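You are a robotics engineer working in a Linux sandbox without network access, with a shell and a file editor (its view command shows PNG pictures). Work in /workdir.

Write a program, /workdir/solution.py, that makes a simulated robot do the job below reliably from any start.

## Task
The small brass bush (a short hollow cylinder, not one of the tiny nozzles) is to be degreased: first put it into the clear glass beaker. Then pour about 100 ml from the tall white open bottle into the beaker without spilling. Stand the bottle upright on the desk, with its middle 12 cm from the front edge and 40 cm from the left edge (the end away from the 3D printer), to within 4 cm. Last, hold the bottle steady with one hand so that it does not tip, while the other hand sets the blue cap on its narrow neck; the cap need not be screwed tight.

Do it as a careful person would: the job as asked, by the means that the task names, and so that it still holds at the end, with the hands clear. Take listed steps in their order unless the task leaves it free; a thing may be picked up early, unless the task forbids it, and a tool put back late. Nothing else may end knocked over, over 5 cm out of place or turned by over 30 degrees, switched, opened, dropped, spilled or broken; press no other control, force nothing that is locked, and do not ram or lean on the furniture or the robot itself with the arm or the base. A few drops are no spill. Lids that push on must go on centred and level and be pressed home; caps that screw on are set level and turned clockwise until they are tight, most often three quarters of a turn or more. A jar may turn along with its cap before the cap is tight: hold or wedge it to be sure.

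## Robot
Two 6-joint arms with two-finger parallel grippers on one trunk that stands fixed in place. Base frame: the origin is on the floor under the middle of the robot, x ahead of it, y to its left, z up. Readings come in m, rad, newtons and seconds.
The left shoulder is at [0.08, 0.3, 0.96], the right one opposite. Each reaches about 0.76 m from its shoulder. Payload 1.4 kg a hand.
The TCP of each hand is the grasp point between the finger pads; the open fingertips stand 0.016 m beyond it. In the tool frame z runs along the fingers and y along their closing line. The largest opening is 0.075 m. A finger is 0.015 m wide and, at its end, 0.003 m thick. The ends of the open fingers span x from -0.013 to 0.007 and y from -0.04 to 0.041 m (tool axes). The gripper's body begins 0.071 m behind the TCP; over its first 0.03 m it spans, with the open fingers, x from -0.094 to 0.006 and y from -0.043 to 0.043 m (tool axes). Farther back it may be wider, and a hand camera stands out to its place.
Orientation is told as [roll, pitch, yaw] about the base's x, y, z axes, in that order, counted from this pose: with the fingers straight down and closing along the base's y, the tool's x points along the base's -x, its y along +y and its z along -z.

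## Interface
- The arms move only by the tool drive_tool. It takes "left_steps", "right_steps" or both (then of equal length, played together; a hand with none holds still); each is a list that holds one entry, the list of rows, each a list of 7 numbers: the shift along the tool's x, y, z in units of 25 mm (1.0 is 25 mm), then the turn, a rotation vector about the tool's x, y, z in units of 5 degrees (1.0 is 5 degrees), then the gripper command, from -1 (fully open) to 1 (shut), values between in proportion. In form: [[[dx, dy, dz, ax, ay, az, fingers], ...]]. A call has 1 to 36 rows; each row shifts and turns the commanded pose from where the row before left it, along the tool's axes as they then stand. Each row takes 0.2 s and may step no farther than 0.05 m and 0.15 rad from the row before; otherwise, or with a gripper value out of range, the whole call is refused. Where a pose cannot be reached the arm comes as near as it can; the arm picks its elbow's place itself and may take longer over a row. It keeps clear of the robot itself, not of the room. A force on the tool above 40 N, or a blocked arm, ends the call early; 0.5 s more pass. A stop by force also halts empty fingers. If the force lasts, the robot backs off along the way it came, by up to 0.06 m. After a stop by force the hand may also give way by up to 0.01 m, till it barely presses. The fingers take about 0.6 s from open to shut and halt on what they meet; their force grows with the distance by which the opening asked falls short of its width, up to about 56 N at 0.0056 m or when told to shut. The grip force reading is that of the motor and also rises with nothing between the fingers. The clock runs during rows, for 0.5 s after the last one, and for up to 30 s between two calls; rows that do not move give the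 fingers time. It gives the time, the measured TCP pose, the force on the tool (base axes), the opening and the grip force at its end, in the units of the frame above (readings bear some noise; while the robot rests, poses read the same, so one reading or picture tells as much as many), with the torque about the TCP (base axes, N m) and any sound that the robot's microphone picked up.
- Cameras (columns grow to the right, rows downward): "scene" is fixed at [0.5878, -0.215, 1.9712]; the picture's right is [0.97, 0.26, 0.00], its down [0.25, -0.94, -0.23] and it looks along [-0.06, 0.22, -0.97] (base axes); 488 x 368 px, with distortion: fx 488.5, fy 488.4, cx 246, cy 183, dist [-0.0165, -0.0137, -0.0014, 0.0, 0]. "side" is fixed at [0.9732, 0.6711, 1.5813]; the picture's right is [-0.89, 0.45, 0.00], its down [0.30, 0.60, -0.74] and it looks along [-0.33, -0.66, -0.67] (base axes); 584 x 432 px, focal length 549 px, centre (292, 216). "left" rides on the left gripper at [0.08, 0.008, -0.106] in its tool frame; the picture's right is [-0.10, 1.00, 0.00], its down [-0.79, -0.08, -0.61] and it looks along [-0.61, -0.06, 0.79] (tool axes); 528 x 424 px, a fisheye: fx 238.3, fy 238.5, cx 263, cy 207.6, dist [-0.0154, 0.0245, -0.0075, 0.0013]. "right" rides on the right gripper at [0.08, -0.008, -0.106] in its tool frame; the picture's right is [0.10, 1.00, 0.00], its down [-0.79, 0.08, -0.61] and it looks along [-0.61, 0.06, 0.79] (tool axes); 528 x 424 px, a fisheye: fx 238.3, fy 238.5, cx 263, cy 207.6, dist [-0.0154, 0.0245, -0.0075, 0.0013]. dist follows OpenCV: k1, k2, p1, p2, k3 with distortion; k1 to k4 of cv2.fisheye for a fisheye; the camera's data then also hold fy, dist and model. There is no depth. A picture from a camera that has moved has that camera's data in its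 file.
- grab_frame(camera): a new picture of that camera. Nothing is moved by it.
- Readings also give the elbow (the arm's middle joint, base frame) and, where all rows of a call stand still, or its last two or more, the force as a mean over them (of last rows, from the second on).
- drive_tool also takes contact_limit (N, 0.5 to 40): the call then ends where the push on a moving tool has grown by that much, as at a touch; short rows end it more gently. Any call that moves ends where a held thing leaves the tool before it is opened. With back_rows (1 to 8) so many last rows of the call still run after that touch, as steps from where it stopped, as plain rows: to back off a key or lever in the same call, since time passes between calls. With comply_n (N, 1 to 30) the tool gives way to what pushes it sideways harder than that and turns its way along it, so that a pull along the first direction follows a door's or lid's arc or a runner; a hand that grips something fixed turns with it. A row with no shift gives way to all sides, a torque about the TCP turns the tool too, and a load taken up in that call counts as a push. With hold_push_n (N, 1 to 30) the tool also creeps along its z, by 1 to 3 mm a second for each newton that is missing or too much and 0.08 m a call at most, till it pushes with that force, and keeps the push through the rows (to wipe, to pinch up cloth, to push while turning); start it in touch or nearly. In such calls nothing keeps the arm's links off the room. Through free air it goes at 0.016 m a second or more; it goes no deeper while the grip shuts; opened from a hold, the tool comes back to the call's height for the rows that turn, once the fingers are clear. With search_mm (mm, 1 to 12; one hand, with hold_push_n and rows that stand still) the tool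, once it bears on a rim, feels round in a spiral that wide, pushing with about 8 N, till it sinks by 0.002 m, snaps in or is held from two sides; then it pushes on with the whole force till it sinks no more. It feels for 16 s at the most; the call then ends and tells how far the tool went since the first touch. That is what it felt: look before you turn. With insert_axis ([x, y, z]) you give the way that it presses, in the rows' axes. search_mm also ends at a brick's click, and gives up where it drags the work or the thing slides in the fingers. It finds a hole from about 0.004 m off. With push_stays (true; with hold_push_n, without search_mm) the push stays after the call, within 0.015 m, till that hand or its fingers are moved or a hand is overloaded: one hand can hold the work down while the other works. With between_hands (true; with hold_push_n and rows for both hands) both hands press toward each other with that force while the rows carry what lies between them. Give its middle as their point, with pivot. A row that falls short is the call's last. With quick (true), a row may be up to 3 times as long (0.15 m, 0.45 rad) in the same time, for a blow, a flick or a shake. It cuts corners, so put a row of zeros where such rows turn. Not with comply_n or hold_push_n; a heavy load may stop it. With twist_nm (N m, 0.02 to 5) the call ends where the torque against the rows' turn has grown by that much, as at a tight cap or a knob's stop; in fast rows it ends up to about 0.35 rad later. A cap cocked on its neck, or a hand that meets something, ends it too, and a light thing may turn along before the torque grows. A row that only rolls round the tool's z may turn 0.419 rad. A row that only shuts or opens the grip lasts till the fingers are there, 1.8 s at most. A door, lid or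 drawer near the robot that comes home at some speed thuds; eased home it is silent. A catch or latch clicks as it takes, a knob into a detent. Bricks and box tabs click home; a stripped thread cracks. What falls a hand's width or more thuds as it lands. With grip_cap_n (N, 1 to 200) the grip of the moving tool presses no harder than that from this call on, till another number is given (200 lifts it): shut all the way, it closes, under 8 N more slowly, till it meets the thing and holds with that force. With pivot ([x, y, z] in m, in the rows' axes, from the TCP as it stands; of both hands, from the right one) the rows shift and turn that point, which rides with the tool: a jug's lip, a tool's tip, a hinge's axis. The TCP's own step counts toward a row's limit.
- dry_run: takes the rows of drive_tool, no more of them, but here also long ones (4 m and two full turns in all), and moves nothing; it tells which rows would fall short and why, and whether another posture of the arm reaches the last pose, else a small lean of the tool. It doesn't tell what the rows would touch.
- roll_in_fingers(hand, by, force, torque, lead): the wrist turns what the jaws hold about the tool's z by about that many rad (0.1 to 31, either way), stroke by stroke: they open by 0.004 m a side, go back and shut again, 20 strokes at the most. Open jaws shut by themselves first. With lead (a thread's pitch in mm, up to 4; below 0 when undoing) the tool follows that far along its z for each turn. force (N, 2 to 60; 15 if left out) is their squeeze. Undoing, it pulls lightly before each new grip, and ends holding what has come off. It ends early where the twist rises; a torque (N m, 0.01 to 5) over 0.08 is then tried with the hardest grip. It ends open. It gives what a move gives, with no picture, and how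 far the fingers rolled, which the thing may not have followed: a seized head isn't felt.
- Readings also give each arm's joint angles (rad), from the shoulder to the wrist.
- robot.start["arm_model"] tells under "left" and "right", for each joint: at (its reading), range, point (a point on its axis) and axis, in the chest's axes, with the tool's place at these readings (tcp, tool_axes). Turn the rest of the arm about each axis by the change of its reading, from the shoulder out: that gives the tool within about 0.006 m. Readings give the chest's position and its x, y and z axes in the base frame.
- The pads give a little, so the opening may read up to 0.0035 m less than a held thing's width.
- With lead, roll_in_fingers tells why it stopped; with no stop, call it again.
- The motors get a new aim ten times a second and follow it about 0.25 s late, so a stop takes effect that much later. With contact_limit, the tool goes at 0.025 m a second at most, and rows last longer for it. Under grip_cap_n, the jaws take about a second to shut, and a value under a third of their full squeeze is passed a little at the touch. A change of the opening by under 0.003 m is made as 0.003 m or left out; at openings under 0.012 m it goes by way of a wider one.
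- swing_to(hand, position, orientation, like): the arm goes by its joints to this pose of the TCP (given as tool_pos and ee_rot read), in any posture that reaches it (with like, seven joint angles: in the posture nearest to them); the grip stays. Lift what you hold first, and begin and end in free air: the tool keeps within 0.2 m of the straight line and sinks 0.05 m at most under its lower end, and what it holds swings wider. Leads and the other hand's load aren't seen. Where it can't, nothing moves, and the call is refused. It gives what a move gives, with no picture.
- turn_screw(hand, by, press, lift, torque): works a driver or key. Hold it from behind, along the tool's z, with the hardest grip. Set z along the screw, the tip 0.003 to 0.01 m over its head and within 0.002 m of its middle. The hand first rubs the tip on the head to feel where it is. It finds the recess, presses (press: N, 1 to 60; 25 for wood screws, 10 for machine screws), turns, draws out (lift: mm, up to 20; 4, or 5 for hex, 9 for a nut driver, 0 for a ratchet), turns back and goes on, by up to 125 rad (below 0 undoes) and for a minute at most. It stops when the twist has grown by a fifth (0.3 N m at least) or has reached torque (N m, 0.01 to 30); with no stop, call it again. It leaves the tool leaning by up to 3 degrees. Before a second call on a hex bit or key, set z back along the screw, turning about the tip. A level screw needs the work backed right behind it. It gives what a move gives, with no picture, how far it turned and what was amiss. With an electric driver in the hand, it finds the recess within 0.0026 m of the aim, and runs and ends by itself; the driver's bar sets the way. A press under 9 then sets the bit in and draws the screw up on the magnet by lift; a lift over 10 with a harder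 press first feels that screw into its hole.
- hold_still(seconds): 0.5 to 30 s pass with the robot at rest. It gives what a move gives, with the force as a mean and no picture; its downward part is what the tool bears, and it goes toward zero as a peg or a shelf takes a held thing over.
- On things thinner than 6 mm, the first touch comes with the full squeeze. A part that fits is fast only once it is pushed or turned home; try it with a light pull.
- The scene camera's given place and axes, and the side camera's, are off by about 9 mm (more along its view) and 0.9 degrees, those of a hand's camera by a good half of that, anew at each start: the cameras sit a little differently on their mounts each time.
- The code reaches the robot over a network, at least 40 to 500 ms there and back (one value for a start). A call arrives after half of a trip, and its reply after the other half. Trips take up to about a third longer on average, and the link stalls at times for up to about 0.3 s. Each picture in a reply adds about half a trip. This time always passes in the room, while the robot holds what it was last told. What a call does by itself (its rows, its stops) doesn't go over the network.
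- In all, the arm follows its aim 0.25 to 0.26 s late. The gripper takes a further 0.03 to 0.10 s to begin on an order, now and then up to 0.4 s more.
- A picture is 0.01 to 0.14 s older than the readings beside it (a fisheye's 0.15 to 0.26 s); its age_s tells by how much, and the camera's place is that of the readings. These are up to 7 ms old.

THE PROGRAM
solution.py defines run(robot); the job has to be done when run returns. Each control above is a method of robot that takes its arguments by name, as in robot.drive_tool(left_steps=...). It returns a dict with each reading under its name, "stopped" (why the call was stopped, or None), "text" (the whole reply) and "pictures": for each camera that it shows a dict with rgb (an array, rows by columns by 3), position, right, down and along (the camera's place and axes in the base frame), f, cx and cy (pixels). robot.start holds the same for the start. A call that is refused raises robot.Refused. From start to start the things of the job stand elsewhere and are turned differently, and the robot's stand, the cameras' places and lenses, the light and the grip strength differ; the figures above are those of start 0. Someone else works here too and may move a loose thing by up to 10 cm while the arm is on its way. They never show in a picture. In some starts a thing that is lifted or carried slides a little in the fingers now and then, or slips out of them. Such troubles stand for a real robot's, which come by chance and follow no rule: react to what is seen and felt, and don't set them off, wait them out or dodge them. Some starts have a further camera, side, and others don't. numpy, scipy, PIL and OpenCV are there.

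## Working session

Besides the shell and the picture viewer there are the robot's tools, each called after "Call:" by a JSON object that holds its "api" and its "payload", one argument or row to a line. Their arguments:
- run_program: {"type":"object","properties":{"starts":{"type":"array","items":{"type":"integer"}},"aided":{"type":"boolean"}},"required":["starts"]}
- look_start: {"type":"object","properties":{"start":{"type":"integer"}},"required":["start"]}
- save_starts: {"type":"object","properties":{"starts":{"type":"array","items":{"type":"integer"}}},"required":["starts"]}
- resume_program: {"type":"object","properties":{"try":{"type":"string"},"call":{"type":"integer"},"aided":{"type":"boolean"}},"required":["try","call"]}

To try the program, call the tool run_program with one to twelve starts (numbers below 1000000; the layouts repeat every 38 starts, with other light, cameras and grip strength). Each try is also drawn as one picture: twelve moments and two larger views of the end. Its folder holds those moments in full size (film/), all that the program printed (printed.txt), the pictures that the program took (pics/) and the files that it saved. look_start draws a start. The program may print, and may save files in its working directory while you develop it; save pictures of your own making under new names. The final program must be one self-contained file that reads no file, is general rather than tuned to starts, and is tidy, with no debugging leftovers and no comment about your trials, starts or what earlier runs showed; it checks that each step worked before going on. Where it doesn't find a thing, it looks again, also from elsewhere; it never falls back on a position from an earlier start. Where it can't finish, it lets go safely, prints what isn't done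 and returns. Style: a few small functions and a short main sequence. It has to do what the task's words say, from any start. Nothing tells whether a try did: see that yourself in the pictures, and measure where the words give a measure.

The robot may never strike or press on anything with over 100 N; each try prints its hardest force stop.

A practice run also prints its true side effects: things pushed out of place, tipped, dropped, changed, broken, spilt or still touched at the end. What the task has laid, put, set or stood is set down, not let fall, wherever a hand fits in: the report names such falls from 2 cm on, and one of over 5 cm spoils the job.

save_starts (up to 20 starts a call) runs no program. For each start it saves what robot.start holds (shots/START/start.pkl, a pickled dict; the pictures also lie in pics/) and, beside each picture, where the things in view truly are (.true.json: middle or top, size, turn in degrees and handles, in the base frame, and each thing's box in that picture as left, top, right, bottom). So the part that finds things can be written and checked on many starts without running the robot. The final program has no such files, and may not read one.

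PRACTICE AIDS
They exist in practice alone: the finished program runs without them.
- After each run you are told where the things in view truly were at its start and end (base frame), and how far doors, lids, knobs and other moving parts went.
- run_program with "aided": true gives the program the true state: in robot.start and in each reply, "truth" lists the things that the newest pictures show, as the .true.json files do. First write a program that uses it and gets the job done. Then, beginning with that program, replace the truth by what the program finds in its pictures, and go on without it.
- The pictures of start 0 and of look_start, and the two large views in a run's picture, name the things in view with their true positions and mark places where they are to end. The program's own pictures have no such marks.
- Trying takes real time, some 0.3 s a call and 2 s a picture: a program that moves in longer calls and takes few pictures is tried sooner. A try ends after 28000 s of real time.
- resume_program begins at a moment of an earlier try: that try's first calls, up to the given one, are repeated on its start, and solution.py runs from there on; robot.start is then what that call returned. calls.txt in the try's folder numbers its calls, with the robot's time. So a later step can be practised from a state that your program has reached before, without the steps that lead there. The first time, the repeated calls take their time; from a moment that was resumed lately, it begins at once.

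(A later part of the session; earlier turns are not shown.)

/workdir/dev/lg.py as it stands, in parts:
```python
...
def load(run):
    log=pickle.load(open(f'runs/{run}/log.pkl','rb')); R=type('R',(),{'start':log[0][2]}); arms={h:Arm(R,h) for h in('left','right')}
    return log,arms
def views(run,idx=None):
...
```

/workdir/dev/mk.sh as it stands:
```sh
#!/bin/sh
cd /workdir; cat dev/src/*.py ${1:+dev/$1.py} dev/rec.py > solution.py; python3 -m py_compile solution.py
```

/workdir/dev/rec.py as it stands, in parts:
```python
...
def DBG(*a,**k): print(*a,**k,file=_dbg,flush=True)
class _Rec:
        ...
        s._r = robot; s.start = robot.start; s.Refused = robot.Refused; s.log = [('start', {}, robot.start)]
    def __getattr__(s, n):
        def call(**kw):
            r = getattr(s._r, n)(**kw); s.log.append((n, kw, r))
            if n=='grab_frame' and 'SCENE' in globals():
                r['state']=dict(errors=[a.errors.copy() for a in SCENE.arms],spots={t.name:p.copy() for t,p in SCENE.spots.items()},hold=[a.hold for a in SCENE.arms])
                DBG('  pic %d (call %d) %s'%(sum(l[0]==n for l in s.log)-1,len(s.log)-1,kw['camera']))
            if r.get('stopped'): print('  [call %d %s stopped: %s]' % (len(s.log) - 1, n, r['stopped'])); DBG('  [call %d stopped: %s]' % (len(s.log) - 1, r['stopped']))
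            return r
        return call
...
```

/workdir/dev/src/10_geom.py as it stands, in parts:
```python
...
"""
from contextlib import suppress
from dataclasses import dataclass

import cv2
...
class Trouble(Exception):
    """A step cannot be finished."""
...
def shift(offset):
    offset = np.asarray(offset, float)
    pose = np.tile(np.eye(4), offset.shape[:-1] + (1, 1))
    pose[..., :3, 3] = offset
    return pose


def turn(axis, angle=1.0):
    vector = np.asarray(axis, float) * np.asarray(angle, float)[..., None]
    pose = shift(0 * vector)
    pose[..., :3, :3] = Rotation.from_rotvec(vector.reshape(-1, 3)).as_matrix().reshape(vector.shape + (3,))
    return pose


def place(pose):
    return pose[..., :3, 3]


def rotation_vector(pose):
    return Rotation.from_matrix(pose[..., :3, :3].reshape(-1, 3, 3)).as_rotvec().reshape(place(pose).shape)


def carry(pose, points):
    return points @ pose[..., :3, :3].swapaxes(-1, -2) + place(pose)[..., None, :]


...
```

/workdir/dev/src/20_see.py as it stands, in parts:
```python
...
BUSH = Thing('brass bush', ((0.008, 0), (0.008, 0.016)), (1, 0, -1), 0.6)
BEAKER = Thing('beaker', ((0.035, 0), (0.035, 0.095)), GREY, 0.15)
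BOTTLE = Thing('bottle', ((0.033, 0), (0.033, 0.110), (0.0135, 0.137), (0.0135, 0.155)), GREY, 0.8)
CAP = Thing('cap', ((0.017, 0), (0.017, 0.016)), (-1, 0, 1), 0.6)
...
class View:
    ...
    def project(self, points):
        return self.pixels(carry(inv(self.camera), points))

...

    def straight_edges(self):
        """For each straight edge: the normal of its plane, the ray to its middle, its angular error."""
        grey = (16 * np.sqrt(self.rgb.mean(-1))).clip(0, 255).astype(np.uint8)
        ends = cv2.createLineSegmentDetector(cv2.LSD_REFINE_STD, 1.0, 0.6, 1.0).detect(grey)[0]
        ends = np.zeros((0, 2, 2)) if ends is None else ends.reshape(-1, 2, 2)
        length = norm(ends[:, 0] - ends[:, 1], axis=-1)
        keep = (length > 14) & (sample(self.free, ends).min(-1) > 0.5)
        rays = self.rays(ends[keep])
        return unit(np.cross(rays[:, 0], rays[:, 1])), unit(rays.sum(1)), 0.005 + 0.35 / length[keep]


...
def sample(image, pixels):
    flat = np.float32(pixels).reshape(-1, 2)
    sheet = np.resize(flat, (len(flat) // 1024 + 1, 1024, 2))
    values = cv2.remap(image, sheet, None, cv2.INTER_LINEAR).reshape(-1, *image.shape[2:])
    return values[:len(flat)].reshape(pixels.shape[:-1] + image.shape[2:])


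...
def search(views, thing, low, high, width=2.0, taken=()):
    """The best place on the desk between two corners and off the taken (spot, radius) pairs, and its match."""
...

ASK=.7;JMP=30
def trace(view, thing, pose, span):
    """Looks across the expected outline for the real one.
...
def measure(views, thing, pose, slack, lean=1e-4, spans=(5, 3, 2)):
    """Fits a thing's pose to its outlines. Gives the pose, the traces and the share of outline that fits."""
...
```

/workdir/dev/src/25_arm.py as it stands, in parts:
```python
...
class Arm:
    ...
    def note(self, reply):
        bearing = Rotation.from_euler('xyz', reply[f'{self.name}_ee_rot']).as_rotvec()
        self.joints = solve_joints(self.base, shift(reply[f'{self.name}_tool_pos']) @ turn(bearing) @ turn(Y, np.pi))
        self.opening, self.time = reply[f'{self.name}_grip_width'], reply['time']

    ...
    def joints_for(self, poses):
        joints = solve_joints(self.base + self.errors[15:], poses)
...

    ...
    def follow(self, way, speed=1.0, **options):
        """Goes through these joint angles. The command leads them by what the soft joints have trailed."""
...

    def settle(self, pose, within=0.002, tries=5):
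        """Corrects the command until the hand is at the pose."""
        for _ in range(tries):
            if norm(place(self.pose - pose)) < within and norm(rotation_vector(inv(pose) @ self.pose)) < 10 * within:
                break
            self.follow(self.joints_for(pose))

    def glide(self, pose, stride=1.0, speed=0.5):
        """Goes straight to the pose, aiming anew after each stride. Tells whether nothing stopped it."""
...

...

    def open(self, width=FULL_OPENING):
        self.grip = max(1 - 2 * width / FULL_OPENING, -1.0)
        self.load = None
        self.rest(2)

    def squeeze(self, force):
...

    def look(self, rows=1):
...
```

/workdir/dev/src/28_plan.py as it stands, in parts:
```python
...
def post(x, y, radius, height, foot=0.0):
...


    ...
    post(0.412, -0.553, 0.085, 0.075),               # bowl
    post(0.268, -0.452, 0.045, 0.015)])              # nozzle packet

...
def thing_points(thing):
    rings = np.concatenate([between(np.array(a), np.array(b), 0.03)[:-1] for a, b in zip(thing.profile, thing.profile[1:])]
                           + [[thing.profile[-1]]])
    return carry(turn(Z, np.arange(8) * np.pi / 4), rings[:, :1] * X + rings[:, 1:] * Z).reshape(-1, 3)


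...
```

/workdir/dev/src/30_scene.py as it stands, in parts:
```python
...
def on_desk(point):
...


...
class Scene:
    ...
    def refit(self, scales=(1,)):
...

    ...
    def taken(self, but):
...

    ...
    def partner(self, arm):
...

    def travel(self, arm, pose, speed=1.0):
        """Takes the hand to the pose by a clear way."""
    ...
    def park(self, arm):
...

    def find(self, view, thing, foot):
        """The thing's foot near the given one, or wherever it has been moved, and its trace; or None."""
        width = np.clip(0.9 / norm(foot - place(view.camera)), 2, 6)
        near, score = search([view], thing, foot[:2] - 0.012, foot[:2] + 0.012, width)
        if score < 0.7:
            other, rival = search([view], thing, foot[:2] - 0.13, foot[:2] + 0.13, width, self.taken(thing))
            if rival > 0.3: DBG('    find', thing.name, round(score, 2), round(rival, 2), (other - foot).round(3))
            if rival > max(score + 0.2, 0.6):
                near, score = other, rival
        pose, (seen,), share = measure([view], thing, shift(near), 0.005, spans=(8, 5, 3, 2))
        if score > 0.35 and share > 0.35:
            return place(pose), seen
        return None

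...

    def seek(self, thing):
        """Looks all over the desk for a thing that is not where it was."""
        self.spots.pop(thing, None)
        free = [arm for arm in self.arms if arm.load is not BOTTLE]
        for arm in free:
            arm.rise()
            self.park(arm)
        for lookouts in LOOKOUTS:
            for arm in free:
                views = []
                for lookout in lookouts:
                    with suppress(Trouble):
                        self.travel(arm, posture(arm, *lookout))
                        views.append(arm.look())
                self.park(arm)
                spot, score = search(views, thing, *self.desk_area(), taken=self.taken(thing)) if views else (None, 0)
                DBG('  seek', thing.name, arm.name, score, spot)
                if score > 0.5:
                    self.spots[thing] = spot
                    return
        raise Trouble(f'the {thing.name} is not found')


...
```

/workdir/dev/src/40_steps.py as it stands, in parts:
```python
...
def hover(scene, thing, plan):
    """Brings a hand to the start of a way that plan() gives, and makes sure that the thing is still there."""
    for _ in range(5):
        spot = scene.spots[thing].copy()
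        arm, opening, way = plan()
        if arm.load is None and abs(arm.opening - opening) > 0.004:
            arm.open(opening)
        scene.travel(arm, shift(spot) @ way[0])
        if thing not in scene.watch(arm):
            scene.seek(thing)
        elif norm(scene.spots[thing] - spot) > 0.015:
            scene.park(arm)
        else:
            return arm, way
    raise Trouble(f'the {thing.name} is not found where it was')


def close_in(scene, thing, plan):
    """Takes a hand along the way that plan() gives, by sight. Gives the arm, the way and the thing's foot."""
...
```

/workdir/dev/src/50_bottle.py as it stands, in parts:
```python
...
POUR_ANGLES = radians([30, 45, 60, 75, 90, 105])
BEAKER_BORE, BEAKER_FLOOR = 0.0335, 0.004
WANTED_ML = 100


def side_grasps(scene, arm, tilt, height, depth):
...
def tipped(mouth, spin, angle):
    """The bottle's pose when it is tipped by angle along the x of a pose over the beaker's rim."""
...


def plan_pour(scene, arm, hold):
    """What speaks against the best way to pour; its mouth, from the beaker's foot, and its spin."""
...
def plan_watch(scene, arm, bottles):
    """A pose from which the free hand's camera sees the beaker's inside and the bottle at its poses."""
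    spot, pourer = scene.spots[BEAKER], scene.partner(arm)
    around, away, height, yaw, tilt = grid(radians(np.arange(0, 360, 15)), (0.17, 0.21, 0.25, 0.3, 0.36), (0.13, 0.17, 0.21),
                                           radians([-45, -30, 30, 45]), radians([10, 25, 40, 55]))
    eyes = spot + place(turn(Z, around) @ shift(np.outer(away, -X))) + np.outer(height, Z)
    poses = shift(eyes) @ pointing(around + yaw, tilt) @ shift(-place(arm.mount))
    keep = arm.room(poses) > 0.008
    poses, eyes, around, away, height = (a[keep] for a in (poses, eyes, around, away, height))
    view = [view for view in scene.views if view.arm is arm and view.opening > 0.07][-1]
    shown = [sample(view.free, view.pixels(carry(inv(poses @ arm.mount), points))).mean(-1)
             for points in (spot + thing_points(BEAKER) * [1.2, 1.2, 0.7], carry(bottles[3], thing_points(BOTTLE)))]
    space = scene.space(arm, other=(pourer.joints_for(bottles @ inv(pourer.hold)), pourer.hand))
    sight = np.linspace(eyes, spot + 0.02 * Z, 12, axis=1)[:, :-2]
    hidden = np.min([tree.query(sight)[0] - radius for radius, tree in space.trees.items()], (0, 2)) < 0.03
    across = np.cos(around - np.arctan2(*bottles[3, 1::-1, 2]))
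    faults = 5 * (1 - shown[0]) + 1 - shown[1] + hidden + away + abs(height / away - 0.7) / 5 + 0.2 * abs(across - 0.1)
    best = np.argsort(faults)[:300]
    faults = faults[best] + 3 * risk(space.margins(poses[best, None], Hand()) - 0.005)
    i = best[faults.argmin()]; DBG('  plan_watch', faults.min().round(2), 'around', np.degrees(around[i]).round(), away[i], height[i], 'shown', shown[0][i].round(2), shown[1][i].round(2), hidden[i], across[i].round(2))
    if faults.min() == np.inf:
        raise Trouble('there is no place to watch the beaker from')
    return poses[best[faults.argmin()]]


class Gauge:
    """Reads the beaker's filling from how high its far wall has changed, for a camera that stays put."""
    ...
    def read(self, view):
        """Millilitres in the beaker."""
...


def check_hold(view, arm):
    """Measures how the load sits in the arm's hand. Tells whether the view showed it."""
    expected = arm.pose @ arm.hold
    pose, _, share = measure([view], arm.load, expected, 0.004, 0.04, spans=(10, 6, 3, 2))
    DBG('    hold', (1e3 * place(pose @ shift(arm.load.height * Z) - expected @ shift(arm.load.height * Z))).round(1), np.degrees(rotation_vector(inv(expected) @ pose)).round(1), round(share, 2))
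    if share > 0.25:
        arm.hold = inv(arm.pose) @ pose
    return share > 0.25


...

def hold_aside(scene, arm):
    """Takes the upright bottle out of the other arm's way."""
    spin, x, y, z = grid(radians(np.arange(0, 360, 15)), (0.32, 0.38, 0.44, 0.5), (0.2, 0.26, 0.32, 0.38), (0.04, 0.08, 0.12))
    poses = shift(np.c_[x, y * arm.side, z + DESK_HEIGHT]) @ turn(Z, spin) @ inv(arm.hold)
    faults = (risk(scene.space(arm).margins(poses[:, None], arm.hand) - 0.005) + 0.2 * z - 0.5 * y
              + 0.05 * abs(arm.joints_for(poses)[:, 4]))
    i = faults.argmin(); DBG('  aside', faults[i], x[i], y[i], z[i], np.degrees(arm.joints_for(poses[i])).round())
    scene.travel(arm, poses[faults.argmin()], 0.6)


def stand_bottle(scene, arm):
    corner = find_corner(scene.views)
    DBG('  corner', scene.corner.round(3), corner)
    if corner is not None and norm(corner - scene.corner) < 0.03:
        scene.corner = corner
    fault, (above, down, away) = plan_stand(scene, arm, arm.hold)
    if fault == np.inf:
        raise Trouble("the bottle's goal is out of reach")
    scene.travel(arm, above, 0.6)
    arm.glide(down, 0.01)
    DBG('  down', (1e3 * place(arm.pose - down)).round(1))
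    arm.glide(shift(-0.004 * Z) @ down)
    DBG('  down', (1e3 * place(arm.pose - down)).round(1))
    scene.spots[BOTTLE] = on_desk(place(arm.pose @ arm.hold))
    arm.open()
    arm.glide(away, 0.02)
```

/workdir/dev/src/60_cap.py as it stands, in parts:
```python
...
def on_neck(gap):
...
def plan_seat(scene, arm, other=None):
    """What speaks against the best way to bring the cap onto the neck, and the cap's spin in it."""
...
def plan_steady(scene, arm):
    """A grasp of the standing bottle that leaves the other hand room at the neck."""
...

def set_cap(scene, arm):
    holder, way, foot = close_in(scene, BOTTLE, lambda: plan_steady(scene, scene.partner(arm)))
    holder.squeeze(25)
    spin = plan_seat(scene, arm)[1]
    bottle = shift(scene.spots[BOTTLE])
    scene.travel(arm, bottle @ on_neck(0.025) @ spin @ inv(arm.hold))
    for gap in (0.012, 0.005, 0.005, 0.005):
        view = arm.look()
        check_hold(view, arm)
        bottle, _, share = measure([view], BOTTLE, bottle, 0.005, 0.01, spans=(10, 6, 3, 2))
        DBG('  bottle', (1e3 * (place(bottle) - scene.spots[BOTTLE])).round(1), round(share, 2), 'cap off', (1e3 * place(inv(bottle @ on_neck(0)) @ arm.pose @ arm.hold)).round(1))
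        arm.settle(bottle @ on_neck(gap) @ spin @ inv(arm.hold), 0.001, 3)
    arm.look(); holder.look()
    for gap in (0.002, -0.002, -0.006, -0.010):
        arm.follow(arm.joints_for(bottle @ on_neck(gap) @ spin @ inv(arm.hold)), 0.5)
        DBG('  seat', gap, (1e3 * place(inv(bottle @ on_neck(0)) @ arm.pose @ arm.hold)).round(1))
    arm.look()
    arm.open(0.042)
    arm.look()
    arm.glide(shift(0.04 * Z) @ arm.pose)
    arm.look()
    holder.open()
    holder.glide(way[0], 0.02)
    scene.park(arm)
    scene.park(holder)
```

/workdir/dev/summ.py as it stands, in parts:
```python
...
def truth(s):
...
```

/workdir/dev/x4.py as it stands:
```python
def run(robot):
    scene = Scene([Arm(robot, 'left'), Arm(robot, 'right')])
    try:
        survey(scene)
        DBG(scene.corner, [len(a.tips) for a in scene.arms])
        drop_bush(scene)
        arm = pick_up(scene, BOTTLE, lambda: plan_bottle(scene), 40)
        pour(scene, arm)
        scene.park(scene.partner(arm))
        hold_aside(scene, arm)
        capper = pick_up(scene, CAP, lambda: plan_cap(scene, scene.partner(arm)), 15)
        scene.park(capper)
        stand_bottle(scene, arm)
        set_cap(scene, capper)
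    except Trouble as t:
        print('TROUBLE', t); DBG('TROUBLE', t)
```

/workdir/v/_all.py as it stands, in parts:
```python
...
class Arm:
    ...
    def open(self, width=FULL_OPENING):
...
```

```bash
cd /workdir && ls -l --time-style=full-iso runs/014_start*/log.pkl runs/014_start*/pics/00[01]* | awk '{print $7,$9}' | cut -c1-8,19- | head -30; python3 - <<'E'
import pickle,json
log=pickle.load(open('runs/014_start4/log.pkl','rb'))
print([ (i,round(l[2]['time'],1)) for i,l in enumerate(log) if 'time' in l[2]][::12])
print(json.load(open('shots/4/pics/000_left.true.json'))['things'][:2])
E
python3 dev/lg.py 014_start4 calls 236 262;  python3 dev/lg.py 014_start1 calls 176 181
```

```text
09:32:32 runs/014_start1/log.pkl
00:00:00 runs/014_start1/pics/000_left.json
00:00:00 runs/014_start1/pics/000_left.png
00:00:00 runs/014_start1/pics/000_right.json
00:00:00 runs/014_start1/pics/000_right.png
00:00:00 runs/014_start1/pics/000_scene.json
00:00:00 runs/014_start1/pics/000_scene.png
00:00:00 runs/014_start1/pics/000_side.json
00:00:00 runs/014_start1/pics/000_side.png
09:31:51 runs/014_start2/log.pkl
00:00:00 runs/014_start2/pics/000_left.json
00:00:00 runs/014_start2/pics/000_left.png
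00:00:00 runs/014_start2/pics/000_right.json
00:00:00 runs/014_start2/pics/000_right.png
00:00:00 runs/014_start2/pics/000_scene.json
00:00:00 runs/014_start2/pics/000_scene.png
00:00:00 runs/014_start2/pics/000_side.json
00:00:00 runs/014_start2/pics/000_side.png
09:31:58 runs/014_start4/log.pkl
00:00:00 runs/014_start4/pics/000_left.json
00:00:00 runs/014_start4/pics/000_left.png
00:00:00 runs/014_start4/pics/000_right.json
00:00:00 runs/014_start4/pics/000_right.png
00:00:00 runs/014_start4/pics/000_scene.json
00:00:00 runs/014_start4/pics/000_scene.png
00:00:00 runs/014_start4/pics/000_side.json
00:00:00 runs/014_start4/pics/000_side.png
09:30:32 runs/014_start8/log.pkl
00:00:00 runs/014_start8/pics/000_left.json
00:00:00 runs/014_start8/pics/000_left.png
[(0, 0.0), (16, 24.4), (33, 48.7), (48, 79.4), (61, 98.9), (75, 110.3), (89, 131.8), (104, 149.3), (118, 162.6), (132, 189.9), (152, 203.7), (176, 218.4), (196, 244.8), (209, 271.3), (223, 287.9), (235, 308.1), (247, 328.1), (261, 343.7), (274, 360.2), (289, 378.6), (304, 391.1), (319, 413.6)]
[{'name': 'brass bush', 'centre': [0.703, 0.148, 0.758], 'size': [0.016, 0.016, 0.016], 'yaw': -42.0, 'tilt': 0, 'foot_top_z': [0.75, 0.766]}, {'name': 'lab beaker', 'centre': [0.547, 0.126, 0.797], 'size': [0.075, 0.071, 0.095], 'yaw': 79.0, 'tilt': 0, 'foot_top_z': [0.75, 0.845], 'box': [111, 216, 173, 298]}]
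236 r t309.3 n2 d [  0.0   0.0  -0.0] p [522.5 -96.4 837.1] q [ 23  34 130 -58   0  10] f [0 0 3] w74.7 
237 r t310.4 n2 d [  1.6  -1.8 -17.8] p [502.2 -107.3 821.6] q [ 23  33 134 -57  -1  14] f [ 3  2 -3] w74.7 
238 r t312.0 n5 d [-18.2   1.4 -18.7] p [492.8 -115.2 847.5] q [ 22  27 138 -56  -2  13] f [ 2  1 -2] w74.7 
239 r t313.6 n5 d [  4.3   1.9 -17.8] p [472.6 -120.5 848.0] q [ 23  24 143 -57  -1  12] f [ 4  0 -1] w74.7 
240 r t315.3 n5 d [  0.2  -1.5 -15.5] p [460.2 -126.1 853.1] q [ 23  21 146 -57  -1  10] f [ 4  2 -5] w74.7 
241 r t316.9 n5 d [  2.6  -2.3 -18.7] p [444.9 -133.1 858.9] q [ 23  17 150 -57  -2   9] f [ 3  0 -3] w74.7 
242 r t320.1 n5 d [ 42.5  12.2 -23.0] p [402.3 -133.6 835.7] q [ 19  14 153 -49 -17   7] f [ 1  2 -5] w74.7 
243 r t323.0 n11 d [-68.0 -10.1 -10.7] p [430.5 -152.8 896.3] q [  1  30 147 -87 -61   6] f [-2  1  3] w74.7 
244 r t325.6 n10 d [ 31.9 -64.0  11.0] p [488.9 -167.9 861.5] q [ -3  42 123 -63 -77  -7] f [-3  1  2] w74.7 
245 r t326.5 n1 d [ -7.6  -5.6  -3.7] p [492.1 -173.5 862.0] q [ -4  42 122 -60 -77  -8] f [ 0  1 -4] w74.7 
246 r t327.3 n1 d [ -4.4  -0.7   1.3] p [492.7 -173.1 862.9] q [ -3  42 121 -60 -77  -7] f [ 0  2 -4] w74.7 
247 r t328.1 n1 d [ -0.2  -0.0   1.4] p [494.4 -172.2 864.6] q [ -3  42 121 -59 -77  -8] f [ 5 -1 -4] w74.7 
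248 r t329.0 n1 d [ -0.0   0.0   0.0] p [494.4 -172.3 864.5] q [ -3  42 121 -59 -77  -8] f [ 2 -1 -3] w74.7 
250 r t330.8 n2 d [  3.2  -1.0 -14.1] p [492.8 -184.5 864.8] q [ -5  41 122 -57 -78 -10] f [ 3  1 -1] w74.7 
251 r t331.7 n1 d [  0.2   1.0  -2.1] p [490.2 -185.6 863.2] q [ -5  41 122 -55 -79 -11] f [-2  2 -1] w74.7 
252 r t332.6 n1 d [  0.1  -1.1  -0.4] p [490.3 -185.7 863.2] q [ -5  41 122 -55 -79 -11] f [ 1  1 -2] w74.7 
253 r t333.4 n1 d [  0.1  -1.0  -0.2] p [490.3 -186.2 862.8] q [ -5  41 122 -55 -79 -12] f [-1  2 -2] w74.7 
254 r t334.3 n1 d [  0.0  -0.7   0.3] p [491.6 -186.7 863.7] q [ -5  41 121 -55 -79 -12] f [-1  2 -1] w74.7 
255 r t335.1 n1 d [  0.0   0.0  -0.0] p [491.6 -186.8 863.8] q [ -5  41 121 -54 -79 -12] f [-2  1 -2] w74.7 
257 r t337.6 n7 d [  9.3   0.3  13.2] p [494.9 -177.5 859.8] q [ -4  45 120 -67 -78   1] f [-3 -2  2] w74.7 
258 r t339.6 n7 d [  5.6   0.3  14.7] p [496.9 -163.1 850.6] q [ -2  47 120 -69 -76   0] f [-2  0  1] w74.7 
259 r t342.0 n9 d [  2.3  -1.7  11.8] p [501.8 -151.3 846.1] q [  0  47 119 -67 -74  -2] f [ 1  0 -1] w74.7 
260 r t342.9 n1 d [ -0.3  -0.5  -1.3] p [502.0 -151.7 846.2] q [  0  47 119 -67 -74  -3] f [ 0  0 -1] w74.7 
261 r t343.7 n1 d [  0.1  -0.2  -0.9] p [502.1 -151.9 846.4] q [  0  47 119 -67 -74  -3] f [ 1  0 -2] w74.7 
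262 r t344.7 n1 d [  0.1  -0.0  -0.8] p [502.3 -153.0 846.3] q [ -1  47 119 -67 -74  -3] f [ 0  0 -1] w74.7 
176 l t255.3 n3 d [  0.0   0.0   0.0] p [444.8 183.1 888.2] q [-24  12 118  12 -23 -31] f [0 1 1] w75.0 
178 r t260.3 n19 d [ 19.2   3.7   0.7] p [586.4 -38.2 874.9] q [ 14  71  34  49 -69 -66] f [-14   0  -1] w63.6 
179 r t262.2 n7 d [-19.0  -1.3  -6.2] p [575.8 -41.5 863.3] q [ 14  72  33  53 -68 -66] f [15  1 -2] w63.6 STOP
180 l t263.2 n1 d [  0.0   0.0   0.0] p [444.8 183.3 888.2] q [-24  12 118  12 -23 -31] f [0 0 0] w75.0 
```

```bash
cd /workdir && python3 - <<'E'
p='dev/src/10_geom.py'; s=open(p).read()
s=s.replace('from contextlib import suppress\n','from contextlib import suppress\nfrom copy import copy\n')
open(p,'w').write(s)

p='dev/src/20_see.py'; s=open(p).read()
s=s.replace('ASK=.7;JMP=30\n','').replace('< ASK','< 0.7').replace('/ JMP','/ 45')
s=s.replace('''    def straight_edges(self):''','''    def without(self, points, margin=3):
        """This view with what covers these points left out."""
        view, cover = copy(self), np.zeros_like(self.free)
        cv2.fillConvexPoly(cover, cv2.convexHull(self.project(points).round().astype(np.int32)), 1)
        view.free = self.free * (1 - cv2.dilate(cover, np.ones((2 * margin + 1, 2 * margin + 1))))
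        return view

    def straight_edges(self):''')
open(p,'w').write(s)

p='dev/src/28_plan.py'; s=open(p).read()
s=s.replace('''    post(0.268, -0.452, 0.045, 0.015)])              # nozzle packet''','''    post(0.061, -0.585, 0.055, 0.005),               # note pad
    post(0.268, -0.452, 0.045, 0.015)])              # nozzle packet''')
s=s.replace('''    return carry(turn(Z, np.arange(8) * np.pi / 4), rings''','''    return carry(turn(Z, np.arange(12) * np.pi / 6), rings''')
open(p,'w').write(s)

p='dev/src/30_scene.py'; s=open(p).read()
a=s.index('    def find(self'); b=s.index('    def seek(self')
s=s[:a]+'''    def find(self, view, thing, foot, lead=None):
        """The thing's foot near the given one, and its trace; or None.

        With lead, a place farther off is taken instead if its match is better by that much.
        """
        if thing is BEAKER and BOTTLE in self.spots:
            view = view.without(self.spots[BOTTLE] + thing_points(BOTTLE))
        eye = on_desk(place(view.camera))
        width = np.clip(0.9 / norm(foot - place(view.camera)), 2, 6)
        near, score = search([view], thing, foot[:2] - 0.012, foot[:2] + 0.012, width)
        if lead and score + lead < 1 and sample(view.free, view.project(foot + thing_points(thing))).mean() > 0.3:
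            other, rival = search([view], thing, foot[:2] - 0.13, foot[:2] + 0.13, width, [*self.taken(thing), (eye, 0.04)])
            if rival > score + 0.1: DBG('    find', thing.name, round(score, 2), round(rival, 2), (other - foot).round(3))
            if rival > max(score + lead, 0.55):
                near, score = other, rival
        pose, (seen,), share = measure([view], thing, shift(near), 0.005, spans=(8, 5, 3, 2))
        self.last = round(score, 2), round(share, 2); DBG(end='')
        if score > 0.35 and share > 0.42:
            return place(pose), seen
        return None

    def watch(self, arm, target):
        """Takes a picture and learns from it. Tells whether it shows the target."""
        view, shown = arm.look(), []
        for thing, spot in self.spots.items():
            found = self.find(view, thing, spot, 0.2 if thing is target else 0.45)
            if thing is target: DBG('    watch', thing.name, *self.last, found and (1e3 * (found[0] - spot)).round(1))
            if found:
                if norm(found[0] - spot) > 0.02:
                    DBG('  MOVED', thing.name, (found[0] - spot).round(3))
                    self.spots[thing] = on_desk(found[0])
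                self.sightings.append((view, self.spots[thing], found[1]))
                shown.append(thing)
        self.views.append(view)
        self.refit()
        return target in shown

    def glance(self, arm, thing, foot):
        """The foot of a thing close by, as seen from where the hand is now; None if it is not there."""
        found = self.find(arm.look(), thing, foot)
        DBG('    glance', thing.name, *self.last, found and (1e3 * (found[0] - foot)).round(1))
        if found and norm(found[0] - foot) < 0.012:
            return found[0]
        return None

'''+s[b:]
open(p,'w').write(s)

p='dev/src/40_steps.py'; s=open(p).read()
s=s.replace('if thing not in scene.watch(arm):','if not scene.watch(arm, thing):')
open(p,'w').write(s)

p='dev/src/50_bottle.py'; s=open(p).read()
s=s.replace("+ 0.2 * abs(across - 0.1)","+ 0.5 * (across - 0.1) ** 2")
a=s.index('def check_hold('); b=s.index('def hold_aside(')
s=s[:a]+'''def check_hold(arm):
    """Measures how the load sits in the hand, since it may have slid."""
    view, expected = arm.look(), arm.pose @ arm.hold
    if arm.load is CAP:         # its top mirrors the dark hand
        view = view.without(carry(expected, thing_points(CAP)[1::2]), 4)
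    pose, _, share = measure([view], arm.load, expected, 0.003, 0.05, spans=(12, 8, 5, 3, 2))
    DBG('    hold', (1e3 * place(inv(arm.pose) @ pose - arm.hold)).round(1), np.degrees(rotation_vector(inv(arm.pose) @ pose @ inv(arm.hold))).round(1), round(share, 2))
    if share > 0.3:
        arm.hold = inv(arm.pose) @ pose


def fill(arm, watcher, gauge, tool):
    """Tips the bottle little by little until the beaker holds the wanted amount, and tips it back."""
    angle, poured = 55, 0.0
    for _ in range(3):
        rate, then = 0.0, arm.time
        while poured + 0.9 * rate < WANTED_ML - 1 and angle < STEEPEST:
            angle += np.clip((WANTED_ML + 8 - poured - 2 * rate) / 24, 0, 1.5) if poured > 3 else 2.5
            arm.follow(arm.joints_for(tool(angle)), 0.5)
            before, poured = poured, gauge.read(watcher.look(0))
            rate, then = max(poured - before, 0) / (arm.time - then), arm.time
            if angle > 76: DBG('  pour %.1f true %.1f ml %.1f rate %.1f t %.1f' % (angle, np.degrees(np.arccos((arm.pose @ arm.hold)[2, 2])), poured, rate, then), (1e3 * place(arm.pose @ arm.hold @ shift([0, 0, .155]) - tool(angle) @ arm.hold @ shift([0, 0, .155]))).round(1))
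        arm.reach(tool([angle - 6, angle - 12]), 1.0)
        poured = gauge.read(watcher.look(5))
        DBG('  poured', poured)
        if poured > 0.9 * WANTED_ML or angle >= STEEPEST:
            break
        angle -= 2
    arm.reach(tool(np.arange(angle - 20, 0, -8)), 0.6)
    return poured


def pour(scene, arm):
    watcher = scene.partner(arm)
    watcher.open()
    check_hold(arm)
    for _ in range(4):
        spot = scene.spots[BEAKER].copy()
        fault, mouth, spin = plan_pour(scene, arm, arm.hold)
        if fault == np.inf:
            raise Trouble('the bottle cannot be brought over the beaker')
        scene.travel(watcher, plan_watch(scene, watcher, shift(spot) @ tipped(mouth, spin, POUR_ANGLES)))
        if not scene.watch(watcher, BEAKER):
            scene.seek(BEAKER)
        elif norm(scene.spots[BEAKER] - spot) < 0.015:
            break
    else:
        raise Trouble('the beaker is not found')
    foot = scene.spots[BEAKER]

    def tool(angle):
        return shift(foot) @ tipped(mouth, spin, radians(angle)) @ inv(arm.hold)

    scene.travel(arm, tool(30), 0.6)
    arm.reach(tool(np.arange(35, 56, 5)), 0.5)
    check_hold(arm)
    arm.settle(tool(55), 0.003, 3)
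    view = watcher.look()
    found = scene.find(view, BEAKER, foot)
    DBG('  beaker', *scene.last, found and (1e3 * (found[0] - foot)).round(1))
    poured = fill(arm, watcher, Gauge(view, found[0] if found else foot), tool)
    arm.reach(shift(0.02 * Z) @ tool(0), 0.6)
    print(f'poured about {poured:.0f} ml')


'''+s[b:]
s=s.replace('WANTED_ML = 100\n','WANTED_ML = 100\nSTEEPEST = 108              # degrees of tipping at which the bottle has run empty\n')
s=s.replace('''    arm.glide(down, 0.01)
    DBG('  down', (1e3 * place(arm.pose - down)).round(1))
    arm.glide(shift(-0.004 * Z) @ down)
''','''    foot = on_desk(place(down @ arm.hold))
    check_hold(arm)
    heading = rotation_vector(down @ arm.hold)[2]
    down = shift(foot) @ turn(Z, heading) @ inv(arm.hold)
    arm.glide(shift(0.01 * Z) @ down, 0.015)
    arm.settle(shift(0.008 * Z) @ down, 0.002, 2)
    DBG('  above', (1e3 * place(arm.pose - down)).round(1))
    arm.glide(shift(-0.004 * Z) @ down, speed=0.3)
''')
s=s.replace('''    arm.open()
    arm.glide(away, 0.02)''','''    arm.open()
    DBG('  opened', (1e3 * place(arm.pose - down)).round(1))
    arm.glide(away, 0.02)''')
open(p,'w').write(s)

p='dev/src/25_arm.py'; s=open(p).read()
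s=s.replace('''    def settle(self''','''    def reach(self, poses, speed):
        """Goes through these poses, and on to the last if it is stopped on the way."""
        way = self.joints_for(poses).reshape(-1, 6)
        for _ in range(3):
            if self.follow(way, speed):
                return
            way = way[min(abs(way - self.joints).max(1).argmin() + 1, len(way) - 1):]
        raise Trouble(f'the {self.name} arm is blocked')

    def settle(self''')
s=s.replace('''    def open(self''','''    def press(self, force, search_mm):
        """Presses straight down, feeling round for the way in."""
        reply = self.robot.drive_tool(**{f'{self.name}_steps': [[[0] * 6 + [self.grip]] * 5]}, hold_push_n=force,
                                      search_mm=search_mm, insert_axis=(-self.pose[2, :3]).tolist())
        DBG('  press', reply['text'][:330].replace('\\n', ' | '))
        self.note(reply)
        self.aim = self.joints

    def open(self''')
open(p,'w').write(s)

p='dev/src/60_cap.py'; s=open(p).read()
a=s.index('def set_cap(')
s=s[:a]+'''def sight_neck(arm, bottle):
    """The bottle's pose, as the hand that brings the cap sees it."""
    view = arm.look().without(carry(arm.pose @ arm.hold, thing_points(CAP)), 2)
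    pose, _, share = measure([view], BOTTLE, bottle, 0.005, 0.01, spans=(10, 6, 3, 2))
    DBG('  neck', (1e3 * place(pose - bottle)).round(1), round(share, 2), 'cap off', (1e3 * (place(arm.pose @ arm.hold) - place(pose @ on_neck(0)))).round(1))
    return pose


def set_cap(scene, arm):
    holder, way, foot = close_in(scene, BOTTLE, lambda: plan_steady(scene, scene.partner(arm)))
    holder.squeeze(25)
    spin = plan_seat(scene, arm)[1]
    bottle = shift(scene.spots[BOTTLE])
    scene.travel(arm, bottle @ on_neck(0.03) @ spin @ inv(arm.hold))
    check_hold(arm)
    for gap in (0.014, 0.005):
        bottle = sight_neck(arm, bottle)
        arm.settle(bottle @ on_neck(gap) @ spin @ inv(arm.hold), 0.001, 4)
    bottle = sight_neck(arm, bottle)
    arm.press(8, 6)
    bottle = sight_neck(arm, bottle)
    arm.open(0.042)
    arm.look()
    arm.glide(shift(0.04 * Z) @ arm.pose)
    arm.look()
    holder.open()
    holder.glide(way[0], 0.02)
    scene.park(arm)
    scene.park(holder)
'''
open(p,'w').write(s)

p='dev/rec.py'; s=open(p).read()
s=s.replace("""                DBG('  pic %d""","""                if 'truth' in r: s.truth(r,kw['camera'])
                DBG('  pic %d""")
s=s.replace("    def __getattr__(s, n):","""    def truth(s,r,cam):
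        T={t['name']:t for t in r['truth']}; N={BUSH:'brass bush',BEAKER:'lab beaker',BOTTLE:'alcohol bottle',CAP:'alcohol bottle cap'}; s.seen=getattr(s,'seen',{})
        for th,n in N.items():
            if n not in T: continue
            c=np.array(T[n]['centre']); held=[a for a in SCENE.arms if a.load is th]
            if not held and th in s.seen and norm(c-s.seen[th])>.008: DBG('  TRUE MOVE',th.name,(1e3*(c-s.seen[th])).round(),c,T[n].get('tilt'))
            s.seen[th]=c
            if held: s.seen.pop(th)
            if held and held[0].name==cam and th is not BUSH: DBG('    true',th.name,'est-true',(1e3*(place(held[0].pose@held[0].hold@shift(Z*th.height/2))-c)).round(1),'tilt',T[n].get('tilt'),*(['cap-neck',(1e3*(c-T[N[BOTTLE]]['centre'])-[0,0,85.5]).round(1),T[N[BOTTLE]].get('tilt')] if th is CAP and N[BOTTLE] in T and c[2]>.89 else []))
    def __getattr__(s, n):""")
open(p,'w').write(s)
E
sed -i 's/scene.partner(arm)), 15)/scene.partner(arm)), 22)/' dev/x4.py
cat >> dev/x4.py <<'E'
    except Exception:
        import traceback; DBG(traceback.format_exc()); print('CRASH')
E
dev/mk.sh x4; python3 -c "
import sys; sys.path.insert(0,'dev')
from off import *
print(thing_points(CAP)[:4]*1e3, len(thing_points(BOTTLE)))"
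```

```text
[[ 17.0   0.0   0.0]
 [ 17.0   0.0  16.0]
 [ 14.7   8.5   0.0]
 [ 14.7   8.5  16.0]] 96
```

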